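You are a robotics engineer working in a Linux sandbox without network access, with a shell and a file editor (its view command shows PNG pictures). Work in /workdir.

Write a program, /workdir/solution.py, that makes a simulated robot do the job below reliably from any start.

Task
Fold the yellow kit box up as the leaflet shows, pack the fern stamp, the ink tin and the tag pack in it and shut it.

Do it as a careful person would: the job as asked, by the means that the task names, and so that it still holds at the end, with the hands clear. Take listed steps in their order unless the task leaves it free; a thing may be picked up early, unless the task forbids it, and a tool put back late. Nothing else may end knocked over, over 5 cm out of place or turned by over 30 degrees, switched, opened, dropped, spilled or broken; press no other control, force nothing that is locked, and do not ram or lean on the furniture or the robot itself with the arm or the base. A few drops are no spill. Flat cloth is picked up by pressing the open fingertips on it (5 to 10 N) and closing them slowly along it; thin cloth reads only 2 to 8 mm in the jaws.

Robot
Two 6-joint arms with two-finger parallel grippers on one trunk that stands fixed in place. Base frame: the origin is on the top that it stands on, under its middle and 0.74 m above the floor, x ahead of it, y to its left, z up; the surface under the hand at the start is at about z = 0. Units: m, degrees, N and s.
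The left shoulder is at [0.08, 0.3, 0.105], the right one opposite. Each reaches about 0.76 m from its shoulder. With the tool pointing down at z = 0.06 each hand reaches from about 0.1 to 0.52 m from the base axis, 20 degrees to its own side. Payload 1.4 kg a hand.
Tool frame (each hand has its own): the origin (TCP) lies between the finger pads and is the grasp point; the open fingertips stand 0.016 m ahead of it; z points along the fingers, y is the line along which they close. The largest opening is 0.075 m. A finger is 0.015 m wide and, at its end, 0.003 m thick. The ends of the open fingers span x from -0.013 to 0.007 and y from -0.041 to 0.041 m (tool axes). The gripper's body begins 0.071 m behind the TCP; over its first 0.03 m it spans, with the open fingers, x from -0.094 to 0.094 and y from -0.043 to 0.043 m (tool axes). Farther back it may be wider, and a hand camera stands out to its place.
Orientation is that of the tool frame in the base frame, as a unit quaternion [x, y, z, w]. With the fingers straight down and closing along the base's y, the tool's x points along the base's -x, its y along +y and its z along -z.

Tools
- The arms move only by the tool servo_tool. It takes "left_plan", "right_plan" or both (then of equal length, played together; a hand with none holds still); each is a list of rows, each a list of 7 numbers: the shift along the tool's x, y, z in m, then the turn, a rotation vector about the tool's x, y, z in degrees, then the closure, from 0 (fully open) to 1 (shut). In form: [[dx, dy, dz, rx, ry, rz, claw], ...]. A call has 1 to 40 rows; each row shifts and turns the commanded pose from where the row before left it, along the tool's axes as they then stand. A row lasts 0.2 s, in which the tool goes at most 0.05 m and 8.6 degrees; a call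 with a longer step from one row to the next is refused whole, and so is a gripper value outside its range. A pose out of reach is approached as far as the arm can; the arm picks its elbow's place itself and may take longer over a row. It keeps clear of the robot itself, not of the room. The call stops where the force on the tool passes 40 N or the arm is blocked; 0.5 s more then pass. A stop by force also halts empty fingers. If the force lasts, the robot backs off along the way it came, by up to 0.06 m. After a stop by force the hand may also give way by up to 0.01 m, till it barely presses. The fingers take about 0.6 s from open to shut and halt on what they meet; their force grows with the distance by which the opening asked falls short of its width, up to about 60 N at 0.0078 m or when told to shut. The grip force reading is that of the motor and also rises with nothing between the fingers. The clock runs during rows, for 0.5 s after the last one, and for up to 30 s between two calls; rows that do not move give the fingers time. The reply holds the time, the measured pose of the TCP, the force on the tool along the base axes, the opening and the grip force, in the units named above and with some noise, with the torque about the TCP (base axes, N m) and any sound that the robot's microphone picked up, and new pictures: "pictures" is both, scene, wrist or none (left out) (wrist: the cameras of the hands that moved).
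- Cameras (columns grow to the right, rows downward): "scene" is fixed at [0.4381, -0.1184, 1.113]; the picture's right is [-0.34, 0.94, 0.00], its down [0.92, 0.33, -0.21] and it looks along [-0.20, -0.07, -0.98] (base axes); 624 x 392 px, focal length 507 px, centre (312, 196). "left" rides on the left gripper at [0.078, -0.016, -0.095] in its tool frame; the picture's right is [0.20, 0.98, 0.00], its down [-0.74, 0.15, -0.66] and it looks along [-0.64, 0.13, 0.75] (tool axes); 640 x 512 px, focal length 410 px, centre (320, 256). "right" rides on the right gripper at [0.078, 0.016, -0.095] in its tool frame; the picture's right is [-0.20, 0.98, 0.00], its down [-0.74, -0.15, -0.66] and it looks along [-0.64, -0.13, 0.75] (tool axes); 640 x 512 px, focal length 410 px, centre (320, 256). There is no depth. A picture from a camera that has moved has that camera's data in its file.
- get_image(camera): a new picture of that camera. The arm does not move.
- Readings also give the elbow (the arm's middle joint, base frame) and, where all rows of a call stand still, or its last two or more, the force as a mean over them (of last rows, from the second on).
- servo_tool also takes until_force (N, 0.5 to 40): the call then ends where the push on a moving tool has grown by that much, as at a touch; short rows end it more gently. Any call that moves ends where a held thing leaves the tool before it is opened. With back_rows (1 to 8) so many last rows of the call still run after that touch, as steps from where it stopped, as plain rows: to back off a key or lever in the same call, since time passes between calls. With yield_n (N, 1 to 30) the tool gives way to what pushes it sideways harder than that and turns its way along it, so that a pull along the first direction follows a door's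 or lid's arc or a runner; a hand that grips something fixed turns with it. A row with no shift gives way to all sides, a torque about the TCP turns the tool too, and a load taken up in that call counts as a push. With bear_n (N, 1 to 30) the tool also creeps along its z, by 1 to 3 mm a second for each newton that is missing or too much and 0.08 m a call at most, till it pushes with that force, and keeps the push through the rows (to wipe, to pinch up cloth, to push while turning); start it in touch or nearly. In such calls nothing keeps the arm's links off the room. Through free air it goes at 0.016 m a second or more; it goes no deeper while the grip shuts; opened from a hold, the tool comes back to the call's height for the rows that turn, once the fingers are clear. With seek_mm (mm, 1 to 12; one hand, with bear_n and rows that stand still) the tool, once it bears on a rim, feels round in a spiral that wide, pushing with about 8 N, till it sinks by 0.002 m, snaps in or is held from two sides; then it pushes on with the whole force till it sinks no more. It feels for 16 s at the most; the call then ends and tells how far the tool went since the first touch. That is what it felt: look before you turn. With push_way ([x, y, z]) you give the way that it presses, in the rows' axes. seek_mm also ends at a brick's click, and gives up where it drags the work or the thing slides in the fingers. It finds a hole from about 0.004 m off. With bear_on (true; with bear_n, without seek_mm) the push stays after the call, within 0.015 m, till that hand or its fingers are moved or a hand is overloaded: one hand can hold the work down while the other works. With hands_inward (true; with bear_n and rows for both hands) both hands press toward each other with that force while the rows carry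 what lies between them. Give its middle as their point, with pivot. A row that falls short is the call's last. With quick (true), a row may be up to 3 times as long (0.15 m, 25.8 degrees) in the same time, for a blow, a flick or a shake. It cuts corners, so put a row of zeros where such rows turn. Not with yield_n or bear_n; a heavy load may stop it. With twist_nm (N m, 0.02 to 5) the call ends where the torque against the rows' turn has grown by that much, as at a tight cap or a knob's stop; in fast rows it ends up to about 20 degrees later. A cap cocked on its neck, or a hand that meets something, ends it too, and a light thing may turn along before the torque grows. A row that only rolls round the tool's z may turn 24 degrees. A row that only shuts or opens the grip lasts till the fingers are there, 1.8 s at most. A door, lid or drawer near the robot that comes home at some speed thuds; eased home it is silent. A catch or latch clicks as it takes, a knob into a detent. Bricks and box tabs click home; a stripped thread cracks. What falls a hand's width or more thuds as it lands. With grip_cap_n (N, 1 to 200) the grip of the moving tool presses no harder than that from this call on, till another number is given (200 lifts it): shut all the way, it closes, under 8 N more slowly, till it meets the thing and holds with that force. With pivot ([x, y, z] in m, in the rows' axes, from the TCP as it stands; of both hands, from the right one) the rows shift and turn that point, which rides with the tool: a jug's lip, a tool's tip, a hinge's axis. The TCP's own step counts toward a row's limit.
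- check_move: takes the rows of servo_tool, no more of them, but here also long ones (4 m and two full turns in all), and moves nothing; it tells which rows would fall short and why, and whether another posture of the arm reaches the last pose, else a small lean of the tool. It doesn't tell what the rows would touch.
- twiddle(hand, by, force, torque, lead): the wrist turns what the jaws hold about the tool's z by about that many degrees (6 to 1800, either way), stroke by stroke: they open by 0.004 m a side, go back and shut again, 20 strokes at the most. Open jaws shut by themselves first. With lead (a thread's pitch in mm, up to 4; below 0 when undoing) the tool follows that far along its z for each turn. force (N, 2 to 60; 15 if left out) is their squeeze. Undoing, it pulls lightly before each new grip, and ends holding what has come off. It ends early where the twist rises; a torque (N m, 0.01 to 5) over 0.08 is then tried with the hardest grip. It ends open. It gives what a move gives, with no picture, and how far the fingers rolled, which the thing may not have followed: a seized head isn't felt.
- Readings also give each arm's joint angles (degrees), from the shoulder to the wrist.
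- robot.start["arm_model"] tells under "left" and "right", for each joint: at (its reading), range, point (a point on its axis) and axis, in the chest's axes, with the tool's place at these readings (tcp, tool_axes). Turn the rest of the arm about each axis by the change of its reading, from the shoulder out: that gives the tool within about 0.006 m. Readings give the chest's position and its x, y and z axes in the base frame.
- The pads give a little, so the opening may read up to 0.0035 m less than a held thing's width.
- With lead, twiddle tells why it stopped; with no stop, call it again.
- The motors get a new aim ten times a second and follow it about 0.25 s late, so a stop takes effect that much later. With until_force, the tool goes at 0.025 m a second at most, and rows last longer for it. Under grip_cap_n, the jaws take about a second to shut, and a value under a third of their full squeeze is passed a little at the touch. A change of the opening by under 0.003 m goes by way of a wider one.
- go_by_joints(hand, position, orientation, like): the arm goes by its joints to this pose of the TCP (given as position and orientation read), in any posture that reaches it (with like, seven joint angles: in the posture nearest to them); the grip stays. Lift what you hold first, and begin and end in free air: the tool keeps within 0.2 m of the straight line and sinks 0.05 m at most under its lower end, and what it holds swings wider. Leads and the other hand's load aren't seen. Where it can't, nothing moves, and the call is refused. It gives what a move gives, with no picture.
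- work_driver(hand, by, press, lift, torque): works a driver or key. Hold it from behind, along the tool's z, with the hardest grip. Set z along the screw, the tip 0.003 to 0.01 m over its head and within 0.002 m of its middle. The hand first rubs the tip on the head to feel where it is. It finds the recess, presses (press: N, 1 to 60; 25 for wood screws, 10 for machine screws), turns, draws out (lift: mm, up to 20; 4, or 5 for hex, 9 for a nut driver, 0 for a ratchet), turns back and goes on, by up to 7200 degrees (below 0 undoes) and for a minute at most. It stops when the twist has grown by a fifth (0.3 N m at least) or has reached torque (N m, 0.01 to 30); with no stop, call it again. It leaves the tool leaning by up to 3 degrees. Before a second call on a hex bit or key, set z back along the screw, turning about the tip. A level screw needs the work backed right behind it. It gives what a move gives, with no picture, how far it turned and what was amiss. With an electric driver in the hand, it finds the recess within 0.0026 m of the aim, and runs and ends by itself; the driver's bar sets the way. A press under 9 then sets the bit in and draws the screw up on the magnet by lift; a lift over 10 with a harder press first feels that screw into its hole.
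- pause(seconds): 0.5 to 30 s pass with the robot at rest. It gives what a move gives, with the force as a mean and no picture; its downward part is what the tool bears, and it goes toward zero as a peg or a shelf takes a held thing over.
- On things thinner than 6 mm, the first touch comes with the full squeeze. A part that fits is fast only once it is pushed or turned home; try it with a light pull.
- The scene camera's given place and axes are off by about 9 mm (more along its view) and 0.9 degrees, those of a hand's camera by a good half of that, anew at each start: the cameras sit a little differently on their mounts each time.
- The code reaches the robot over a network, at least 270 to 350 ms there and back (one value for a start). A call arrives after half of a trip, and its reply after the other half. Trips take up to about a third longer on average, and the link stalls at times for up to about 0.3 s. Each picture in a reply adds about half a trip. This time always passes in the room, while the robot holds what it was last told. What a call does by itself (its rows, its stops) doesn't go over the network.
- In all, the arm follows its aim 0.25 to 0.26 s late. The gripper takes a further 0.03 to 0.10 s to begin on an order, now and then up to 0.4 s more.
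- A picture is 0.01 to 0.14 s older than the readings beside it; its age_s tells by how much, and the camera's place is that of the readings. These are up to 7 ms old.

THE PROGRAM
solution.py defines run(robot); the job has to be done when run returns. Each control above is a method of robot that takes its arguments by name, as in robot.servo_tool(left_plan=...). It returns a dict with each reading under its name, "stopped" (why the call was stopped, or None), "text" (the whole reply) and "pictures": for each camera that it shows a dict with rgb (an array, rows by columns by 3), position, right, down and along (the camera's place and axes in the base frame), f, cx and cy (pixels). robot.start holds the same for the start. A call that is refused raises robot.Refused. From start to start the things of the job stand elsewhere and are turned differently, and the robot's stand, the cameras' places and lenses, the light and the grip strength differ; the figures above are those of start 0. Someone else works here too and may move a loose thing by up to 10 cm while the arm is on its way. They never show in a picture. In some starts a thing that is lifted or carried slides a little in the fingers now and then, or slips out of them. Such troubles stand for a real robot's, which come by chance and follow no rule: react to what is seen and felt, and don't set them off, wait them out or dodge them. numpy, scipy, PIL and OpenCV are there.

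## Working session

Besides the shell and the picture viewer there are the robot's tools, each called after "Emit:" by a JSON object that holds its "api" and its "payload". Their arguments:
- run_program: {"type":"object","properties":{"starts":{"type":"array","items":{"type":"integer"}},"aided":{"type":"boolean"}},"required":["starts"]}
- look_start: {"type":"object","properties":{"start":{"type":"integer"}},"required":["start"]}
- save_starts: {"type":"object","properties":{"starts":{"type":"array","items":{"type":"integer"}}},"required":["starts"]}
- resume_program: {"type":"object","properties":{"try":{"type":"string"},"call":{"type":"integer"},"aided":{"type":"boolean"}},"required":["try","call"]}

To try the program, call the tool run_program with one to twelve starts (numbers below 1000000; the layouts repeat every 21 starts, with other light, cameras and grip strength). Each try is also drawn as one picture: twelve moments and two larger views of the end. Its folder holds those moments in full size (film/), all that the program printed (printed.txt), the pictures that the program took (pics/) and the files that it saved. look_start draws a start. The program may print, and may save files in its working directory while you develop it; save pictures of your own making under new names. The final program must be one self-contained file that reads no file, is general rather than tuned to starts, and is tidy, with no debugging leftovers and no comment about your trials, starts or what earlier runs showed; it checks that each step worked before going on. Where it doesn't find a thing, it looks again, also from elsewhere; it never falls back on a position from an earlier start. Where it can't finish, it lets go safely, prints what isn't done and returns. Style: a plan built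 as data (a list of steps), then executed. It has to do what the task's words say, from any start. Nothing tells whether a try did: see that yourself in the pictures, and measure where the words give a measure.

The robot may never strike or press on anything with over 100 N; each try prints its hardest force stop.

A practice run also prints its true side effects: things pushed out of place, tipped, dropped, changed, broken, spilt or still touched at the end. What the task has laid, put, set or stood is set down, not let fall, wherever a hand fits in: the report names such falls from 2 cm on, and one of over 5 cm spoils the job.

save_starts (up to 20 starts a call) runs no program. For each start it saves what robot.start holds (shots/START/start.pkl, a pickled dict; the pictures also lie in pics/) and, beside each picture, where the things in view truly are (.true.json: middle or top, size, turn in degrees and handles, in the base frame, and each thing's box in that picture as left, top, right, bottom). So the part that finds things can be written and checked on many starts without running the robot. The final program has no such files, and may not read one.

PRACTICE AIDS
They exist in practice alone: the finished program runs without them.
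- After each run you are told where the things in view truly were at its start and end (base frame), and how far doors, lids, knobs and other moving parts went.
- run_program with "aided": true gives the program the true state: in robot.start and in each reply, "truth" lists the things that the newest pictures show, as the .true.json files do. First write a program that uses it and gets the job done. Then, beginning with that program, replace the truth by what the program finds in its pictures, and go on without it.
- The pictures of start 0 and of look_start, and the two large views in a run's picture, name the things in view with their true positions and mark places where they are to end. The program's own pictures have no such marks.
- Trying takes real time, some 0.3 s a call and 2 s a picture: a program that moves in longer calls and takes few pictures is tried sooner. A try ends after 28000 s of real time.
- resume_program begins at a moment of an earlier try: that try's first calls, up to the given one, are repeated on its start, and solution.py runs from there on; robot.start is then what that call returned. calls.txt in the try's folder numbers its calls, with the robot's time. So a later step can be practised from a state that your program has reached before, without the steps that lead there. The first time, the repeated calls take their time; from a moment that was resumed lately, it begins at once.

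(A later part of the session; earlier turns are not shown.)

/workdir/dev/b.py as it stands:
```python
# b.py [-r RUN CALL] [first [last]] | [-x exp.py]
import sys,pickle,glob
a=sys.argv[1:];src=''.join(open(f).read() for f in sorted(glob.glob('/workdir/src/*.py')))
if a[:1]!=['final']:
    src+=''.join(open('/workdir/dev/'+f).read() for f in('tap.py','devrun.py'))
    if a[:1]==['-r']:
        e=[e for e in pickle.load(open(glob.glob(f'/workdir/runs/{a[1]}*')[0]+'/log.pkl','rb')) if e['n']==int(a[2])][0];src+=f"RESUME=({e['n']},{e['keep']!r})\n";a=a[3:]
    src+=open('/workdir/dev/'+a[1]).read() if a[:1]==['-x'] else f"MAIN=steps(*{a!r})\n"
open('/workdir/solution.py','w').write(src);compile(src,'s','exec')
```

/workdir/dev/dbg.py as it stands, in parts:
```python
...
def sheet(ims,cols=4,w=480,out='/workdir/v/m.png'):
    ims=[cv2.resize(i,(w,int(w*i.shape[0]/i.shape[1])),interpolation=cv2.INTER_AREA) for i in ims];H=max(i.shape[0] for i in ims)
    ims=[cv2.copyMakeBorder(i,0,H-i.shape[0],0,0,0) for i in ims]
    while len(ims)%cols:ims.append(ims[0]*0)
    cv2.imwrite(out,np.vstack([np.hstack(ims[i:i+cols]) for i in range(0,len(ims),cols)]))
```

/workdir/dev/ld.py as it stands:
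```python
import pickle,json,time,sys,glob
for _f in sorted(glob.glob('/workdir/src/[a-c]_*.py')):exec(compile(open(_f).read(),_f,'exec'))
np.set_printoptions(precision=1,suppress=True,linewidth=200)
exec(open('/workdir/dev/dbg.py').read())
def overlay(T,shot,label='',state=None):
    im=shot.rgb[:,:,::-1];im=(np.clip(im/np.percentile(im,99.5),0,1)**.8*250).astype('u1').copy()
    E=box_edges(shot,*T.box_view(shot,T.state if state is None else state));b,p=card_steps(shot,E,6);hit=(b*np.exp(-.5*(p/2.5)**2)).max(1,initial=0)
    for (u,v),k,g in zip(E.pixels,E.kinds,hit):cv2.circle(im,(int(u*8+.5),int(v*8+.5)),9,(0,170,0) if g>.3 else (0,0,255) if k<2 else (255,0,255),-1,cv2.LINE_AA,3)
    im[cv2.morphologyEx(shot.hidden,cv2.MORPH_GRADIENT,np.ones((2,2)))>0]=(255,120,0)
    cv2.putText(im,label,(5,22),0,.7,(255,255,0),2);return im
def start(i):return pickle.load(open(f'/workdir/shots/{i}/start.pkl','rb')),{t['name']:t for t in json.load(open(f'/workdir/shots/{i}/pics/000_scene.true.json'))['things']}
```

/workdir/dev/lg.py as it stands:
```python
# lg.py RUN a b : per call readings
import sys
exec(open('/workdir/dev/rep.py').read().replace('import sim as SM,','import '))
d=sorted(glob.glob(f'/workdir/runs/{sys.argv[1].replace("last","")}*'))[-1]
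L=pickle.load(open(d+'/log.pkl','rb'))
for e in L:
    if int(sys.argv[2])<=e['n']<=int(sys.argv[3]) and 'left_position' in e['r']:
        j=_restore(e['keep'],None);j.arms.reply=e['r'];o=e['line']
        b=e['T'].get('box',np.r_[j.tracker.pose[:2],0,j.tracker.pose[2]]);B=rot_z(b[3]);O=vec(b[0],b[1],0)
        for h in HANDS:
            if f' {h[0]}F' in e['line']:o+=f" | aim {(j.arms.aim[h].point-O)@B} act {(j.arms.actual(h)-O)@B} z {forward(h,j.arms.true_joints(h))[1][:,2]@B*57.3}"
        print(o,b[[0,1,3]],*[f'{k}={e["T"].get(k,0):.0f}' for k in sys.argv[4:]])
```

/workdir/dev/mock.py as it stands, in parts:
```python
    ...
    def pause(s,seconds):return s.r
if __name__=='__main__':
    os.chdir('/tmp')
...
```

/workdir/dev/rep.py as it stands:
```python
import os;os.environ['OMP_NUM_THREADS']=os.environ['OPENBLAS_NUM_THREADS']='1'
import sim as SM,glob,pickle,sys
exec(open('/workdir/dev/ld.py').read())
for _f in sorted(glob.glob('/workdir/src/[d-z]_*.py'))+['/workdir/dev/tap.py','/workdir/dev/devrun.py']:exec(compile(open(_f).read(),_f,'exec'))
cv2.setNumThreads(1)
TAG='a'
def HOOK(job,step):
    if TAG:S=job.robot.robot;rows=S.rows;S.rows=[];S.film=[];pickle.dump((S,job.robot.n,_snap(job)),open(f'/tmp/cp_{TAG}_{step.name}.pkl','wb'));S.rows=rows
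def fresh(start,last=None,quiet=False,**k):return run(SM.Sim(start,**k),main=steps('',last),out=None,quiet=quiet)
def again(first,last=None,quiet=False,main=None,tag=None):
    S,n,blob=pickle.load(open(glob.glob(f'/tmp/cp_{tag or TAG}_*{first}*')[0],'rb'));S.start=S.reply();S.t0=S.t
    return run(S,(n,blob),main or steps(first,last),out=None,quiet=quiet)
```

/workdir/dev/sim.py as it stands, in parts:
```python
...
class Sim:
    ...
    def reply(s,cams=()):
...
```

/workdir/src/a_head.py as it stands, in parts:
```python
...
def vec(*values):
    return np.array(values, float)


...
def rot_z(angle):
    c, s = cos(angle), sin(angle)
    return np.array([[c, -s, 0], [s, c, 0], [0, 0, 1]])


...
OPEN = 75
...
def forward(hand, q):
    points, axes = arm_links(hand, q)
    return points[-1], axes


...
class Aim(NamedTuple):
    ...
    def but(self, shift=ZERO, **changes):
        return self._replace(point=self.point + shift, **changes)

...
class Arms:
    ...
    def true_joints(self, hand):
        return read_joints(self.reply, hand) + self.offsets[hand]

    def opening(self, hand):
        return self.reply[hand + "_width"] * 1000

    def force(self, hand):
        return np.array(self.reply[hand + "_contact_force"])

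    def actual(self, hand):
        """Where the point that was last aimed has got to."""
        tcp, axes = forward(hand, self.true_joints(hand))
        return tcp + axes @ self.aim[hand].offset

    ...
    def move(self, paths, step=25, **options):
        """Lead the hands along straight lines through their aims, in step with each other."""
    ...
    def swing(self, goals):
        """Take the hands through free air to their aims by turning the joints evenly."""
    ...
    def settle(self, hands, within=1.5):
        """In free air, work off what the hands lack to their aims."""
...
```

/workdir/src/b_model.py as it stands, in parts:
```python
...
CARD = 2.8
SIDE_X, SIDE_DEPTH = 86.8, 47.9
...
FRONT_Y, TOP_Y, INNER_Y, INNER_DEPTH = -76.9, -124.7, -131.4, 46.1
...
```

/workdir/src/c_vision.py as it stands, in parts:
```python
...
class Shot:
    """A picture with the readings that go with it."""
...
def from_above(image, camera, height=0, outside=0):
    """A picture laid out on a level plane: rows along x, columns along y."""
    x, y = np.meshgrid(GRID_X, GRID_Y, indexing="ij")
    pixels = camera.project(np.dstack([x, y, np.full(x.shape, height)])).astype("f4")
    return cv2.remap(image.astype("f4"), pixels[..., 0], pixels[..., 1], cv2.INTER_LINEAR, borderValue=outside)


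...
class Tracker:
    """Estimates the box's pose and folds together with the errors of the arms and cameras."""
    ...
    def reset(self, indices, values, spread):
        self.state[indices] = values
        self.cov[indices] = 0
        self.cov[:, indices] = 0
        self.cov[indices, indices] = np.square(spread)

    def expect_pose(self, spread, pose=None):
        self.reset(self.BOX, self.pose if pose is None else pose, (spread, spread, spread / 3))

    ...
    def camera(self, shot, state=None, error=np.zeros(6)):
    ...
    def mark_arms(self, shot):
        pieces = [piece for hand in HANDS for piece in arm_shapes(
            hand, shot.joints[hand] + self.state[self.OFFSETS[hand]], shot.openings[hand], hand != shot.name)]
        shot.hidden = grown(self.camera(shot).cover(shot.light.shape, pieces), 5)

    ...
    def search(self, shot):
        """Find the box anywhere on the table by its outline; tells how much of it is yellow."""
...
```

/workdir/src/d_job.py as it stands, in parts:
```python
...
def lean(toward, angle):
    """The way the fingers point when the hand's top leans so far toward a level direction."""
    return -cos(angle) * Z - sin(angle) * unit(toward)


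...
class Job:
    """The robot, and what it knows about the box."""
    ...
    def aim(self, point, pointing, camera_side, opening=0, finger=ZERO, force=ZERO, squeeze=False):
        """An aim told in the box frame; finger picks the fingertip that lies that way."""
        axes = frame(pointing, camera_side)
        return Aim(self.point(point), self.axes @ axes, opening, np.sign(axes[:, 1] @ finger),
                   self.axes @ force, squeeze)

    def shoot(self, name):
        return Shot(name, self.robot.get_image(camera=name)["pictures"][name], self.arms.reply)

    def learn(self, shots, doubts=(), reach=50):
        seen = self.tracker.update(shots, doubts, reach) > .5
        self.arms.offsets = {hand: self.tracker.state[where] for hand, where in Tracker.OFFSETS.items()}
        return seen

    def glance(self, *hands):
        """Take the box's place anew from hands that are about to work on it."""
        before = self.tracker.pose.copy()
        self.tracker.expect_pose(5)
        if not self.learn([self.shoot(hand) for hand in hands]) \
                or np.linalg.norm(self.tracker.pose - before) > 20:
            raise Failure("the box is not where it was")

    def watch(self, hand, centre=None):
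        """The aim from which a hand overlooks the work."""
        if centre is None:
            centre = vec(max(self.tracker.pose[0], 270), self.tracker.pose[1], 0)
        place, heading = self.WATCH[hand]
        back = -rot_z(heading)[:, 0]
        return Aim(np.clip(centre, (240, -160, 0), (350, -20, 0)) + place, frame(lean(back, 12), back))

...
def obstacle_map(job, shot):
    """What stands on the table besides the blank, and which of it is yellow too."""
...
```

```bash
cd /workdir && python3 dev/lg.py 024 35 83 | grep -E 'slide' | sed 's/ z \[[^]]*\]//g' | cut -c1-200
cat >> dev/devrun.py <<'EOF'
def P(job,label,hand,*keys):
    T=job.robot.T;b=T['box'];B=rot_z(b[3]);O=vec(b[0],b[1],0);A=job.arms;f=lambda v,d=1:','.join(f'{a:.{d}f}' for a in v)
    print(f"#{job.robot.n} t{A.reply['t']:.0f} {label} act {f((A.actual(hand)-O)@B)} lag {f((A.aim[hand].point-A.actual(hand))@B,0)} z {f((forward(hand,A.true_joints(hand))[1][:,2]@B*57.3)[:2],0)} F {f(A.force(hand)@B,0)} w{A.opening(hand):.1f} g{A.reply[hand+'_grip_force']:.0f} box {f(b[[0,1,3]],0)}",*[f'{k}={T.get(k,0):.1f}' for k in keys])
EOF
cat > dev/x1.py <<'EOF'
def pry2(job, crease, out, depth, camera_side, keys, press=28, cap=8, cap2=4):
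    arms, hand, inset = job.arms, "right", 18
    span = min(OPEN, depth + inset + 8); pinched = span
    def rocked(angle, press, opening, height=0, squeeze=False):
        heel = vec(*crease, CARD + height) + out * ((span - pinched) / 2 - inset)
        return job.aim(heel, lean(-out, angle), camera_side, opening, -out, -press * Z, squeeze)
    arms.swing({hand: rocked(-2, 0, span, 60)})
    job.glance(hand)
    arms.move({hand: rocked(-2, 0, span, 12)})
    arms.settle([hand])
    arms.move({hand: [rocked(-2, 0, span), rocked(-5, press, span)]}, step=10);P(job,'press',hand,*keys)
    pinched = span - 8
    arms.move({hand: [rocked(a, press, pinched, 0, True) for a in np.linspace(-5,-2,6)]}, grip_cap_n=cap);P(job,'close',hand,*keys)
    for a in (0,2,5,9,14,20,26,32,38):
        arms.move({hand: rocked(a, press, pinched, 0, True)}, step=8, grip_cap_n=cap if a<3 else cap2);P(job,f'rock{a}',hand,*keys)
        if arms.opening(hand)<depth-12:break
    arms.move({hand: rocked(10, 16, pinched, squeeze=True)}, step=10)
    arms.move({hand: [rocked(10, 16, 75)] * 3 + [rocked(10, 0, 75, 6), rocked(10, 0, 75, 35), rocked(0, 0, 75, 70)]}, step=20);P(job,'up',hand,*keys)
def MAIN(job):
    job.robot.quiet=True
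    job.arms.swing({"left": job.watch("left").but(70 * Y)})
    pry2(job, (0, INNER_Y), -Y, INNER_DEPTH, X, ('IW','WT'))
    pry2(job, (SIDE_X, 0), X, SIDE_DEPTH, -Y, ('RS',), cap2=6)
    pry2(job, (-SIDE_X, 0), -X, SIDE_DEPTH, -Y, ('LS',), cap2=2.5)
EOF
python3 dev/b.py -r 024 88 -x x1.py
```

```text
#35 slide t66 lF-2,0,0 w0 rF-1,0,-1 w0 | aim [-47.1 107.2  92.8] act [-48.1 107.7  94. ] | aim [ 48.2 -45.5  92.8] act [ 47.8 -46.2  90.2] [ 307. -189.  -15.]
#36 slide t68 lF1,-1,1 w0 rF0,0,1 w0 | aim [-47.1 107.2  27.8] act [-46.8 108.8  29.1] | aim [ 48.2 -45.5  27.8] act [ 47.2 -42.9  28.6] [ 307. -189.  -15.]
#39 slide t76 lF-4,2,5 w0 rF5,-1,8 w0 | aim [-16.2 115.3   2.8] act [-22.4 122.   -0.1] | aim [ 36.4 -56.8   2.8] act [ 37.8 -52.5   3.1] [ 316. -185.  -34.]
#40 slide t77 lF-4,3,6 w0 rF4,-1,6 w0 | aim [-10.1 108.6   2.8] act [-21.  121.2  -0.2] | aim [ 35.1 -61.2   2.8] act [ 37.6 -53.6   3.1] [ 316. -185.  -34.]
#41 slide t78 lF-5,4,6 w0 rF4,-1,6 w0 | aim [ -9.5 103.3   2.8] act [-21.9 120.4  -0.2] | aim [ 35.5 -62.3   2.8] act [ 37.8 -53.2   3. ] [ 316. -186.  -36.]
#42 slide t80 lF2,0,1 w0 rF0,0,0 w0 | aim [-20.8 115.5  92.8] act [-22.6 115.5  93.1] | aim [ 37.8 -54.7  92.8] act [ 35.7 -52.1  92.2] [ 316. -186.  -36.]
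#48 slide t88 lF-2,2,-1 w0 rF-2,-1,-1 w0 | aim [-80.7  71.2  92.8] act [-79.3  69.6  94.9] | aim [80.1 -9.6 92.8] act [79.5 -9.  92.3] [ 316. -186.  -36.]
#49 slide t90 lF0,0,1 w0 rF0,0,1 w0 | aim [-80.7  71.2  27.8] act [-80.9  71.2  29.6] | aim [80.1 -9.6 27.8] act [77.9 -7.5 28.6] [ 316. -186.  -36.]
#53 slide t100 lF4,-2,5 w0 rF5,-2,8 w0 | aim [-63.7  93.4   2.8] act [-69.2  91.5   1.1] | aim [ 55.9 -41.1   2.8] act [ 58.2 -36.    3.2] [ 287. -128.  -69.]
#54 slide t101 lF1,1,6 w0 rF4,-3,12 w0 | aim [-56.6  96.7   2.8] act [-68.8  91.6   0.5] | aim [ 55.3 -44.6   2.8] act [ 58.4 -37.4   3.3] [ 285. -127.  -69.]
#55 slide t102 lF1,2,6 w0 rF5,-1,8 w0 | aim [-51.3 100.    2.8] act [-69.5  91.8   0.5] | aim [ 55.7 -44.9   2.8] act [ 59.  -35.9   3.3] [ 284. -127.  -70.]
#56 slide t105 lF-1,1,-1 w0 rF0,0,0 w0 | aim [-63.4  94.7  92.8] act [-64.4  96.2  94.4] | aim [ 58.6 -37.6  92.8] act [ 60.2 -38.1  92.6] [ 284. -127.  -70.]
#62 slide t114 lF-2,2,0 w0 rF-2,-1,-1 w0 | aim [-89.5  45.2  92.8] act [-90.8  47.6  93.4] | aim [88.  15.1 92.8] act [90.6 13.3 91.5] [ 284. -127.  -70.]
#63 slide t116 lF0,0,1 w0 rF0,1,1 w0 | aim [-89.5  45.2  27.8] act [-91.4  45.7  30.9] | aim [88.  15.1 27.8] act [91.3 14.8 27.4] [ 284. -127.  -70.]
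#67 slide t124 lF3,0,8 w0 rF6,1,7 w0 | aim [-84.3  57.5   2.8] act [-85.9  50.3   2.1] | aim [86.5  0.7  2.8] act [87.   7.6  3. ] [ 281. -118.  -82.]
#68 slide t125 lF-1,2,8 w0 rF5,1,6 w0 | aim [-82.5  66.7   2.8] act [-86.   52.1   1.5] | aim [86.2 -4.1  2.8] act [86.6  5.3  2.8] [ 279. -118.  -82.]
#69 slide t126 lF-1,2,7 w0 rF6,-1,8 w0 | aim [-80.7  73.6   2.8] act [-86.4  52.6   1.5] | aim [87.6 -4.3  2.8] act [87.5  4.9  3. ] [ 278. -117.  -83.]
#70 slide t128 lF1,0,0 w0 rF1,0,-1 w0 | aim [-84.   58.9  92.8] act [-81.9  59.   88.4] | aim [87.8  5.1 92.8] act [86.6  6.7 91.8] [ 278. -117.  -83.]
#76 slide t137 lF-2,2,0 w0 rF-1,0,-1 w0 | aim [-90.9  35.2  92.8] act [-89.5  35.3  91.5] | aim [88.8 24.9 92.8] act [89.1 23.9 90.6] [ 278. -117.  -83.]
#77 slide t138 lF0,0,0 w0 rF-1,0,0 w0 | aim [-90.9  35.2  27.8] act [-91.   35.3  27. ] | aim [88.8 24.9 27.8] act [89.1 24.7 27.3] [ 278. -117.  -83.]
#80 slide t145 lF2,1,7 w0 rF4,2,6 w0 | aim [-89.2  41.2   2.8] act [-89.4  33.6   2.7] | aim [89.2 17.   2.8] act [90.5 21.8  2.7] [ 281. -117.  -86.]
#81 slide t146 lF-1,2,7 w0 rF5,1,8 w0 | aim [-89.8  49.8   2.8] act [-90.3  34.7   2. ] | aim [87.  13.2  2.8] act [89.6 20.8  2.8] [ 280. -118.  -86.]
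#82 slide t147 lF-1,3,7 w0 rF5,2,7 w0 | aim [-89.5  58.3   2.8] act [-90.7  36.4   1.9] | aim [85.7 11.4  2.8] act [89.9 20.   2.9] [ 279. -118.  -86.]
#83 slide t149 lF0,0,0 w0 rF0,0,-2 w0 | aim [-90.   43.2  92.8] act [-86.1  45.6  91.5] | aim [88.4 19.  92.8] act [88.  19.7 90.7] [ 279. -118.  -86.]
```

Emit:
{"api": "resume_program", "payload": {"try": "024_start6", "call": 88, "aided": true}}

```text
start 6: the program ran to its end; ended at 224 s after 45 calls; force stops 0; side effects: none; picture: runs/025_start6/film.png
truly, at the start (base frame, m): yellow kit box middle [0.281, -0.19, 0.002], turned 10.0 degrees; fern stamp middle [0.337, -0.471, 0.015], turned 87.0 degrees; yellow kit box inside top [0.28, -0.188, 0.003], turned 10.0 degrees; ink tin middle [0.249, -0.465, 0.015], turned 87.0 degrees; tag pack middle [0.161, -0.46, 0.015], turned 87.0 degrees; folded teal t-shirt middle [0.075, -0.675, 0.031], turned 91.0 degrees; orange t-shirt middle [0.325, -0.644, 0.032], its own corners (two of the hem, then the upper outer ends) [[0.293, -0.622, 0.001], [0.293, -0.642, 0.003], [0.341, -0.734, 0.001], [0.261, -0.582, 0.006]], the middle of its top edge [0.436, -0.61, 0.004], 21% lying open; folded teal t-shirt middle [0.065, -0.679, 0.01], turned 89.0 degrees; yellow t-shirt middle [0.3, 0.184, 0.032], its own corners (two of the hem, then the upper outer ends) [[0.332, 0.162, 0.001], [0.332, 0.182, 0.003], [0.284, 0.274, 0.001], [0.364, 0.122, 0.006]], the middle of its top edge [0.189, 0.15, 0.004], 21% lying open; goods board middle [0.249, -0.465, 0.003], turned 87.0 degrees; baren knob middle [0.205, -0.83, 0.017], turned -90.0 degrees; yellow kit box lid flap middle [0.23, 0.093, 0.003], turned to 0.0 degrees (shut 90.0, open 0.0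); yellow kit box right lid wing middle [0.344, 0.024, 0.002], turned to -0.0 degrees (shut 90.0, open 0.0); baren cover middle [0.175, -0.935, 0.011], turned 90.0 degrees; yellow kit box inner wall middle [0.308, -0.342, 0.002], turned to 0.0 degrees (shut 90.0, open 0.0); yellow kit box left front ear middle [0.19, -0.31, 0.002], turned to -0.0 degrees (shut 90.0, open 0.0)
truly, at the end (base frame, m): yellow kit box middle [0.267, -0.127, 0.002], turned -86.0 degrees; fern stamp middle [0.337, -0.471, 0.015], turned 87.0 degrees; yellow kit box inside top [0.268, -0.127, 0.003], turned -86.0 degrees; ink tin middle [0.249, -0.465, 0.015], turned 87.0 degrees; tag pack middle [0.161, -0.46, 0.015], turned 87.0 degrees; yellow kit box left side middle [0.259, -0.017, 0.002], turned to 0.1 degrees (shut 90.0, open 0.0); yellow kit box left back ear middle [0.359, -0.01, 0.002], turned to 0.3 degrees (shut 90.0, open 0.0); yellow kit box back wall middle [0.367, -0.121, 0.002], turned to 0.0 degrees (shut 90.0, open 0.0); yellow kit box front wall middle [0.166, -0.134, 0.002], turned to 0.1 degrees (shut 90.0, open 0.0); yellow t-shirt middle [0.333, 0.184, 0.029], its own corners (two of the hem, then the upper outer ends) [[0.349, 0.17, 0.001], [0.341, 0.188, 0.003], [0.282, 0.274, 0.001], [0.454, 0.16, 0.006]], the middle of its top edge [0.288, 0.127, 0.003], 26% lying open; yellow kit box wall top middle [0.139, -0.136, 0.002], turned to 0.7 degrees (shut 90.0, open 0.0); yellow kit box inner wall middle [0.112, -0.138, 0.002], turned to -0.4 degrees (shut 90.0, open 0.0); yellow kit box left lid wing middle [0.459, -0.014, 0.002], turned to 0.5 degrees (shut 90.0, open 0.0); yellow kit box right side middle [0.274, -0.238, 0.002], turned to 0.2 degrees (shut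 90.0, open 0.0); yellow kit box lid middle [0.462, -0.114, 0.002], turned to -0.0 degrees (shut 90.0, open 0.0); yellow kit box right back ear middle [0.374, -0.231, 0.002], turned to 0.3 degrees (shut 90.0, open 0.0)
truly, parts that move: yellow kit box lid flap turns from 90 (shut) to 0 (open) degrees: 0 at the start, 0 to 0.5 on the way, 0.5 at the end; yellow kit box right lid wing turns from 90 (shut) to 0 (open) degrees: -0 at the start, -0 to 0.1 on the way, 0.1 at the end; yellow kit box inner wall turns from 90 (shut) to 0 (open) degrees: 0 at the start, -0.4 to 7.2 on the way, -0.4 at the end; yellow kit box left front ear turns from 90 (shut) to 0 (open) degrees: -0 at the start, -0 to 0.1 on the way, 0.1 at the end; yellow kit box back wall turns from 90 (shut) to 0 (open) degrees: 0.1 at the start, -0 to 0.2 on the way, 0 at the end; yellow kit box right back ear turns from 90 (shut) to 0 (open) degrees: 0 at the start, 0 to 0.3 on the way, 0.3 at the end; yellow kit box right side turns from 90 (shut) to 0 (open) degrees: -0 at the start, -0 to 10.1 on the way, 0.2 at the end; yellow kit box left back ear turns from 90 (shut) to 0 (open) degrees: 0 at the start, 0 to 0.3 on the way, 0.3 at the end
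```

```bash
cd /workdir && ./o
```

```text
runs/025_start6
   @91 see1 0.94 -1.8,5.0,0.1
#96 t166 press act -6.2,-120.1,2.1 lag 1,6,1 z -1,2 F -0,11,27 w71.0 g0 box 278,-118,-86 IW=0.0 WT=0.1
#97 t168 close act -7.1,-118.5,2.8 lag 3,5,-0 z -1,1 F 0,-2,22 w58.6 g5 box 274,-118,-86 IW=0.6 WT=1.4
#98 t169 rock0 act -7.0,-118.2,2.8 lag 2,4,0 z -1,-1 F -1,-2,22 w58.3 g5 box 274,-118,-86 IW=1.8 WT=2.6
#99 t170 rock2 act -7.1,-118.0,3.0 lag 3,4,-0 z -1,-3 F 0,-1,22 w58.3 g5 box 274,-118,-86 IW=3.0 WT=3.7
#100 t171 rock5 act -7.3,-117.9,2.7 lag 3,4,0 z -1,-6 F -1,-1,22 w58.3 g4 box 274,-118,-86 IW=4.9 WT=5.6
#101 t172 rock9 act -7.1,-117.3,2.9 lag 3,3,-0 z -1,-10 F 0,-3,19 w57.8 g3 box 274,-118,-86 IW=7.2 WT=8.1
#102 t174 rock14 act -8.3,-112.7,0.9 lag 4,-1,2 z -1,-14 F 0,1,18 w42.1 g0 box 274,-118,-86 IW=-0.4 WT=0.8
#103 t176 rock20 act -8.2,-101.1,-3.3 lag 5,-10,6 z -0,-18 F 3,2,16 w18.9 g0 box 271,-117,-86 IW=-0.4 WT=0.8
#105 t180 up act -3.4,-103.1,80.9 lag 1,-3,-8 z -2,0 F 1,-0,-0 w75.1 g0 box 266,-118,-87 IW=-0.4 WT=0.9
#112 t191 press act 71.5,-1.0,-0.8 lag -5,2,4 z -2,-0 F -9,0,28 w74.2 g0 box 266,-119,-87 RS=0.1
#113 t193 close act 69.6,0.1,1.0 lag -3,-0,2 z -1,-0 F 2,1,26 w62.9 g21 box 266,-123,-86 RS=0.9
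#114 t194 rock0 act 69.3,0.3,1.1 lag -3,-0,2 z 0,-0 F 1,-0,24 w63.2 g6 box 266,-123,-86 RS=3.3
#115 t195 rock2 act 69.7,0.2,1.3 lag -3,-0,1 z 2,-0 F 3,-0,25 w63.2 g5 box 266,-123,-86 RS=5.6
#116 t196 rock5 act 68.8,0.3,1.3 lag -2,-0,2 z 5,-0 F 1,0,24 w62.9 g4 box 266,-123,-86 RS=10.1
#117 t198 rock9 act 63.4,0.9,0.7 lag 2,-1,2 z 9,-0 F 0,0,24 w51.8 g0 box 266,-124,-86 RS=0.1
#118 t199 rock14 act 51.0,2.7,-2.1 lag 11,-2,5 z 12,-0 F -5,-3,20 w23.8 g0 box 267,-127,-87 RS=0.2
#120 t203 up act 55.4,0.4,74.9 lag -1,-2,-2 z 0,0 F 0,-0,0 w74.8 g0 box 268,-135,-86 RS=0.2
#125 t211 press act -75.1,-0.4,1.3 lag 4,-2,1 z 2,-0 F 9,-0,28 w74.0 g0 box 268,-135,-86 LS=0.2
#126 t213 close act -73.3,0.6,1.8 lag 2,-3,1 z 1,1 F -0,2,26 w60.5 g10 box 268,-131,-86 LS=0.4
#127 t214 rock0 act -72.7,0.6,1.5 lag 1,-3,1 z -0,1 F -1,1,26 w60.5 g10 box 268,-131,-86 LS=2.6
#128 t215 rock2 act -72.6,0.6,1.4 lag 1,-3,1 z -3,1 F -1,1,26 w60.5 g9 box 268,-131,-86 LS=5.6
#129 t216 rock5 act -71.6,0.0,0.6 lag 0,-2,2 z -5,1 F -1,-0,26 w60.5 g5 box 268,-131,-86 LS=8.5
#130 t218 rock9 act -65.7,-1.1,-0.4 lag -6,-1,3 z -8,1 F 1,0,26 w45.9 g0 box 268,-131,-86 LS=0.1
#131 t220 rock14 act -55.1,-0.7,-2.6 lag -15,-2,5 z -11,1 F 2,2,26 w23.8 g0 box 268,-130,-86 LS=0.1
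#133 t224 up act -67.7,-1.4,72.3 lag 0,-0,0 z 0,0 F 2,-1,-1 w74.5 g0 box 267,-127,-86 LS=0.1
== @133 end t=223.8
```

```bash
cd /workdir && cat > dev/x1.py <<'EOF'
def pry2(job, crease, out, depth, camera_side, keys, press=26, shut=5):
    arms, hand, inset = job.arms, "right", 15
    span = depth + inset + 8
    def rocked(angle, press, opening, height=0, inset=9):
        heel = vec(*crease, CARD + height) - out * inset
        return job.aim(heel, lean(-out, angle), camera_side, opening, -out, -press * Z)
    arms.swing({hand: rocked(-2, 0, span, 60, inset)})
    job.glance(hand)
    arms.move({hand: rocked(-2, 0, span, 12, inset)})
    arms.settle([hand])
    arms.move({hand: [rocked(-2, 0, span, 0, inset), rocked(-5, press, span, 0, inset)]}, step=10);P(job,'press',hand,*keys)
    w=depth+shut
    arms.aim[hand]=rocked(-5, press, w, 0, inset-(span-w)/2)
    arms.move({hand: [rocked(a, press, w) for a in np.linspace(-5,-2,6)]});P(job,'close',hand,*keys)
    for a in (3,9,14,20,26,32,38):
        arms.move({hand: rocked(a, press, w)}, step=8);P(job,f'rock{a}',hand,*keys)
        if job.robot.T[keys[0]]<1 and a>5:break
    arms.move({hand: rocked(10, 16, w)}, step=10)
    arms.move({hand: [rocked(10, 6, 75)] * 3 + [rocked(10, 0, 75, 6), rocked(10, 0, 75, 35), rocked(0, 0, 75, 70)]}, step=20);P(job,'up',hand,*keys)
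def MAIN(job):
    job.robot.quiet=True
    job.arms.swing({"left": job.watch("left").but(70 * Y)})
    pry2(job, (0, INNER_Y+4), -Y, INNER_DEPTH+4, X, ('IW','WT'))
    pry2(job, (SIDE_X, 0), X, SIDE_DEPTH, -Y, ('RS',))
    pry2(job, (-SIDE_X, 0), -X, SIDE_DEPTH, -Y, ('LS',), shut=1)
EOF
python3 dev/b.py -r 024 88 -x x1.py
```

```text
(no output)
```

Emit:
{"api": "resume_program", "payload": {"try": "024_start6", "call": 88, "aided": true}}

```text
start 6: the program ran to its end; ended at 231 s after 50 calls; force stops 0; side effects: none; picture: runs/026_start6/film.png
truly, at the start (base frame, m): yellow kit box middle [0.281, -0.19, 0.002], turned 10.0 degrees; fern stamp middle [0.337, -0.471, 0.015], turned 87.0 degrees; yellow kit box inside top [0.28, -0.188, 0.003], turned 10.0 degrees; ink tin middle [0.249, -0.465, 0.015], turned 87.0 degrees; tag pack middle [0.161, -0.46, 0.015], turned 87.0 degrees; folded teal t-shirt middle [0.075, -0.675, 0.031], turned 91.0 degrees; orange t-shirt middle [0.325, -0.644, 0.032], its own corners (two of the hem, then the upper outer ends) [[0.293, -0.622, 0.001], [0.293, -0.642, 0.003], [0.341, -0.734, 0.001], [0.261, -0.582, 0.006]], the middle of its top edge [0.436, -0.61, 0.004], 21% lying open; folded teal t-shirt middle [0.065, -0.679, 0.01], turned 89.0 degrees; yellow t-shirt middle [0.3, 0.184, 0.032], its own corners (two of the hem, then the upper outer ends) [[0.332, 0.162, 0.001], [0.332, 0.182, 0.003], [0.284, 0.274, 0.001], [0.364, 0.122, 0.006]], the middle of its top edge [0.189, 0.15, 0.004], 21% lying open; goods board middle [0.249, -0.465, 0.003], turned 87.0 degrees; baren knob middle [0.205, -0.83, 0.017], turned -90.0 degrees; yellow kit box lid flap middle [0.23, 0.093, 0.003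], turned to 0.0 degrees (shut 90.0, open 0.0); yellow kit box right lid wing middle [0.344, 0.024, 0.002], turned to -0.0 degrees (shut 90.0, open 0.0); baren cover middle [0.175, -0.935, 0.011], turned 90.0 degrees; yellow kit box inner wall middle [0.308, -0.342, 0.002], turned to 0.0 degrees (shut 90.0, open 0.0); yellow kit box left front ear middle [0.19, -0.31, 0.002], turned to -0.0 degrees (shut 90.0, open 0.0)
truly, at the end (base frame, m): yellow kit box middle [0.276, -0.12, 0.002], turned -86.0 degrees; fern stamp middle [0.337, -0.471, 0.015], turned 87.0 degrees; yellow kit box inside top [0.278, -0.12, 0.003], turned -86.0 degrees; ink tin middle [0.249, -0.465, 0.015], turned 87.0 degrees; tag pack middle [0.161, -0.46, 0.015], turned 87.0 degrees; yellow kit box left side middle [0.269, -0.01, 0.007], turned to 13.4 degrees (shut 90.0, open 0.0); yellow kit box left front ear middle [0.167, -0.017, 0.007], turned to 0.5 degrees (shut 90.0, open 0.0); yellow kit box left back ear middle [0.369, -0.004, 0.007], turned to 0.3 degrees (shut 90.0, open 0.0); yellow kit box front wall middle [0.175, -0.126, 0.002], turned to 0.4 degrees (shut 90.0, open 0.0); yellow kit box back wall middle [0.377, -0.114, 0.002], turned to 0.0 degrees (shut 90.0, open 0.0); yellow t-shirt middle [0.333, 0.184, 0.029], its own corners (two of the hem, then the upper outer ends) [[0.349, 0.17, 0.001], [0.341, 0.188, 0.003], [0.282, 0.274, 0.001], [0.454, 0.16, 0.006]], the middle of its top edge [0.288, 0.127, 0.003], 26% lying open; yellow kit box wall top middle [0.148, -0.128, 0.003], turned to 10.2 degrees (shut 90.0, open 0.0); yellow kit box inner wall middle [0.122, -0.13, 0.007], turned to -0.8 degrees (shut 90.0, open 0.0); yellow kit box left lid wing middle [0.469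, -0.008, 0.002], turned to 0.5 degrees (shut 90.0, open 0.0); yellow kit box right side middle [0.283, -0.23, 0.007], turned to 13.9 degrees (shut 90.0, open 0.0); yellow kit box lid middle [0.472, -0.108, 0.002], turned to -0.1 degrees (shut 90.0, open 0.0)
truly, parts that move: yellow kit box lid flap turns from 90 (shut) to 0 (open) degrees: 0 at the start, 0 to 0 on the way, 0 at the end; yellow kit box right lid wing turns from 90 (shut) to 0 (open) degrees: -0 at the start, -0 to 0.1 on the way, 0.1 at the end; yellow kit box inner wall turns from 90 (shut) to 0 (open) degrees: 0 at the start, -1 to 14.1 on the way, -0.8 at the end; yellow kit box left front ear turns from 90 (shut) to 0 (open) degrees: -0 at the start, -0 to 0.5 on the way, 0.5 at the end; yellow kit box right front ear turns from 90 (shut) to 0 (open) degrees: 0 at the start, 0 to 0.4 on the way, 0.4 at the end; yellow kit box left side turns from 90 (shut) to 0 (open) degrees: 0 at the start, 0 to 39.8 on the way, 13.4 at the end; yellow kit box right side turns from 90 (shut) to 0 (open) degrees: 0 at the start, 0 to 43.5 on the way, 13.9 at the end; yellow kit box front wall turns from 90 (shut) to 0 (open) degrees: -0 at the start, -0.2 to 0.5 on the way, 0.4 at the end
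```

```bash
cd /workdir && ./o
```

```text
runs/026_start6
   @91 see1 0.94 -1.9,5.0,0.1
#96 t166 press act -6.9,-118.4,2.3 lag 2,5,1 z -1,2 F 0,10,24 w72.1 g0 box 278,-118,-86 IW=0.0 WT=0.0
#97 t168 close act -6.4,-123.2,3.3 lag 3,9,-0 z -1,-1 F 0,-3,20 w57.0 g10 box 273,-119,-87 IW=2.3 WT=2.9
#98 t169 rock3 act -6.3,-122.7,3.2 lag 3,9,-0 z -1,-5 F 1,-3,20 w57.0 g9 box 273,-119,-87 IW=5.0 WT=5.5
#99 t170 rock9 act -6.3,-122.1,3.6 lag 3,8,-1 z -1,-11 F 1,-3,20 w56.4 g8 box 273,-119,-87 IW=8.6 WT=9.2
#100 t172 rock14 act -6.3,-121.1,3.5 lag 3,7,-1 z -1,-16 F 0,-4,20 w56.2 g6 box 273,-119,-87 IW=11.4 WT=12.2
#101 t173 rock20 act -5.9,-120.1,3.8 lag 2,6,-1 z -1,-21 F 1,-4,18 w55.6 g3 box 273,-119,-87 IW=14.1 WT=16.0
#102 t174 rock26 act -5.8,-119.3,3.6 lag 2,5,-1 z -0,-26 F 0,-4,18 w55.4 g0 box 273,-119,-87 IW=14.1 WT=22.6
#103 t175 rock32 act -5.8,-118.8,3.5 lag 2,5,-1 z -0,-31 F 2,-4,18 w54.8 g0 box 273,-119,-87 IW=14.1 WT=28.6
#104 t176 rock38 act -5.8,-118.1,2.9 lag 2,4,-0 z 0,-36 F 1,-6,17 w54.0 g0 box 273,-119,-87 IW=-1.0 WT=10.1
#106 t181 up act -5.0,-114.6,81.2 lag 1,-2,-8 z -2,0 F 1,0,0 w74.8 g0 box 276,-119,-87 IW=-1.0 WT=10.1
   @108 see1 0.95 0.2,1.1,0.3 IW~-0(5)
#113 t192 press act 73.3,1.9,0.6 lag -3,-1,2 z -2,1 F -6,1,24 w70.7 g0 box 276,-119,-87 RS=0.1
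#114 t194 close act 78.6,1.9,1.1 lag -5,-2,2 z 0,1 F 2,0,22 w55.6 g15 box 276,-122,-86 RS=3.5
#115 t195 rock3 act 78.3,1.9,1.5 lag -5,-2,1 z 5,1 F 2,0,23 w55.4 g14 box 276,-122,-86 RS=9.3
#116 t196 rock9 act 77.6,2.0,1.9 lag -4,-2,1 z 10,1 F 4,-1,24 w54.8 g11 box 276,-122,-86 RS=16.3
#117 t198 rock14 act 76.4,1.8,2.4 lag -3,-2,0 z 15,1 F 2,-0,22 w54.5 g9 box 276,-122,-86 RS=22.4
#118 t199 rock20 act 75.4,1.7,2.7 lag -2,-2,0 z 20,0 F 2,-1,21 w54.0 g6 box 276,-122,-86 RS=29.0
#119 t200 rock26 act 74.5,1.5,2.6 lag -1,-2,0 z 26,0 F 2,-0,21 w53.2 g3 box 276,-122,-86 RS=36.3
#120 t201 rock32 act 73.5,1.6,2.3 lag 0,-2,1 z 31,0 F 3,-0,22 w52.7 g0 box 276,-122,-86 RS=43.5
#121 t203 rock38 act 72.7,1.5,1.9 lag 1,-2,1 z 36,1 F 2,-2,22 w51.6 g0 box 276,-122,-86 RS=17.8
#123 t207 up act 71.9,-0.4,75.1 lag 3,0,-2 z 1,1 F 0,-1,-2 w75.1 g0 box 276,-121,-86 RS=13.8
   @125 see1 0.84 -1.8,1.8,0.1 IW~-0(5) RS~-1(14)
#128 t215 press act -76.1,-3.6,2.9 lag 2,2,-0 z 3,-1 F 7,-1,26 w70.2 g0 box 276,-121,-86 LS=0.1
#129 t217 close act -85.0,-2.4,1.6 lag 10,-0,1 z -0,0 F -2,0,24 w51.6 g13 box 275,-116,-87 LS=3.2
#130 t218 rock3 act -84.2,-2.4,2.0 lag 10,-0,1 z -5,0 F -3,-1,22 w51.3 g12 box 275,-116,-87 LS=8.5
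#131 t220 rock9 act -83.1,-2.8,1.8 lag 9,0,1 z -11,0 F -3,-0,22 w51.0 g10 box 275,-116,-87 LS=15.0
#132 t221 rock14 act -82.0,-3.9,1.0 lag 7,1,2 z -15,0 F -2,-0,23 w51.0 g9 box 275,-116,-87 LS=20.3
#133 t222 rock20 act -81.5,-3.9,1.2 lag 7,1,2 z -21,-0 F -4,-0,21 w50.5 g7 box 275,-116,-87 LS=26.9
#134 t223 rock26 act -80.6,-4.2,0.9 lag 6,2,2 z -26,-0 F -4,-0,22 w50.0 g4 box 275,-116,-87 LS=33.0
#135 t224 rock32 act -79.4,-4.8,0.3 lag 5,2,3 z -31,-0 F -5,-1,20 w49.4 g2 box 275,-116,-87 LS=39.8
#136 t226 rock38 act -78.7,-4.9,-0.1 lag 4,2,3 z -35,-1 F -4,0,19 w47.8 g0 box 275,-116,-87 LS=15.1
#138 t230 up act -78.4,-4.5,72.8 lag -0,3,-0 z -0,-0 F 1,-0,-0 w75.1 g0 box 276,-120,-86 LS=13.4
== @138 end t=230.5
```

```bash
cd /workdir/dev && cat dbg.py && cat > t3.py <<'EOF'
exec(open('rep.py').read());TAG=None
class R:pass
ims=[];J={}
for i in range(21):
    st,T=start(i);r=R();r.start=st;job=Job(r);sc=Shot('scene',st['pictures']['scene'],st)
    job.tracker.search(sc);job.learn([sc],reach=24)
    b=T['yellow kit box'];job.tracker.expect_pose(.5,(*np.array(b['centre'][:2])*1000,b['yaw']));job.tracker.reset(Tracker.SCENE,0,(6,6,12,.6,.6,.6));job.learn([sc],reach=30)
    J[i]=(job,sc);print(i,job.tracker.pose,np.array(T['yellow t-shirt']['centre'][:2])*1000 if 'yellow t-shirt' in T else '',np.array(T['goods board']['centre'][:2])*1000 if 'goods board' in T else '')
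pickle.dump({i:(j.tracker.state,) for i,(j,sc) in J.items()},open('/tmp/scn.pkl','wb'))
EOF
python3 t3.py; cat > t4.py <<'EOF'
exec(open('rep.py').read());TAG=None
class R:pass
ST=pickle.load(open('/tmp/scn.pkl','rb'))
def load(i):
    st,T=start(i);r=R();r.start=st;job=Job(r);sc=Shot('scene',st['pictures']['scene'],st);job.tracker.state=ST[i][0];job.tracker.mark_arms(sc);return job,sc,T
if __name__=='__main__':
  ims=[]
  for i in range(21):
    job,sc,T=load(i);o=obstacle_map(job,sc);im=from_above(sc.rgb[:,:,::-1],job.tracker.camera(sc));im=(np.clip(im/np.percentile(im,99),0,1)**.7*250).astype('u1')
    im[cv2.morphologyEx(o.astype('u1'),cv2.MORPH_GRADIENT,np.ones((2,2)))>0]=(0,255,0);im=im[:210,60:380].copy();cv2.putText(im,str(i),(3,200),0,.6,(255,255,0),2);ims.append(im)
  sheet(ims,5,320)
EOF
python3 t4.py
```

```text
def draw(pic,C,t,ang,fit=None,label=''):
    im=pic['rgb'][:,:,::-1].astype('f4');im=np.clip(im*235/np.percentile(im,99),0,255).astype('u1').copy()
    E=visible_edges(pic,C,t,ang,np.zeros(im.shape[:2],'u1')) if fit is None else fit['E']
    for i,(u,v) in enumerate(E['uv']):
        col=(255,0,0) if fit is None else ((0,160,0) if fit['hit'][i]>.4 else (0,0,255) if E['kind'][i]<2 else (255,0,255))
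        cv2.circle(im,(int(u*8+.5),int(v*8+.5)),10,col,-1,cv2.LINE_AA,3)
    cv2.putText(im,label,(5,20),0,.6,(255,255,0),2)
    return im
def sheet(ims,cols=4,w=480,out='/workdir/v/m.png'):
    ims=[cv2.resize(i,(w,int(w*i.shape[0]/i.shape[1])),interpolation=cv2.INTER_AREA) for i in ims];H=max(i.shape[0] for i in ims)
    ims=[cv2.copyMakeBorder(i,0,H-i.shape[0],0,0,0) for i in ims]
    while len(ims)%cols:ims.append(ims[0]*0)
    cv2.imwrite(out,np.vstack([np.hstack(ims[i:i+cols]) for i in range(0,len(ims),cols)]))
0 [ 222. -215.   14.] [300. 184.] [ 278. -484.]
1 [ 241. -120.   -1.] [250. 234.] [ 240. -422.]
2 [ 263. -157.   16.] [250. 234.] [ 237. -429.]
3 [ 303. -188.  -14.] [250. 234.] [ 250. -433.]
4 [ 292. -131.   27.] [250. 234.] [ 269. -416.]
5 [260.   2. -26.] [300. 334.] [ 351. -322.]
6 [ 281. -190.   10.] [300. 184.] [ 249. -465.]
7 [ 264. -109.   32.] [300. 234.] [ 290. -390.]
8 [ 202.  -104.    -1.9] [250. 234.] [ 258. -424.]
9 [ 251. -153.   10.] [300. 184.] [ 217. -455.]
10 [ 278. -139.  -22.] [300. 284.] [ 314. -389.]
11 [ 251. -191.  -23.] [250. 234.] [ 239. -437.]
12 [ 163. -112.   -1.] [250. 234.] [ 283. -436.]
13 [ 237. -190.  -14.] [250. 234.] [ 247. -435.]
14 [ 230. -164.  -26.] [250. 234.] [ 261. -438.]
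15 [ 240. -214.   23.] [300. 184.] [ 294. -490.]
16 [ 244. -143.  -27.] [250. 234.] [ 215. -436.]
17 [ 221. -155.   -9.] [250. 234.] [ 218. -433.]
18 [ 235.  -193.     0.9] [250. 234.] [ 251. -435.]
19 [ 292. -218.  -32.] [300. 184.] [ 276. -482.]
20 [ 318. -191.    4.] [250. 234.] [ 251. -438.]
```

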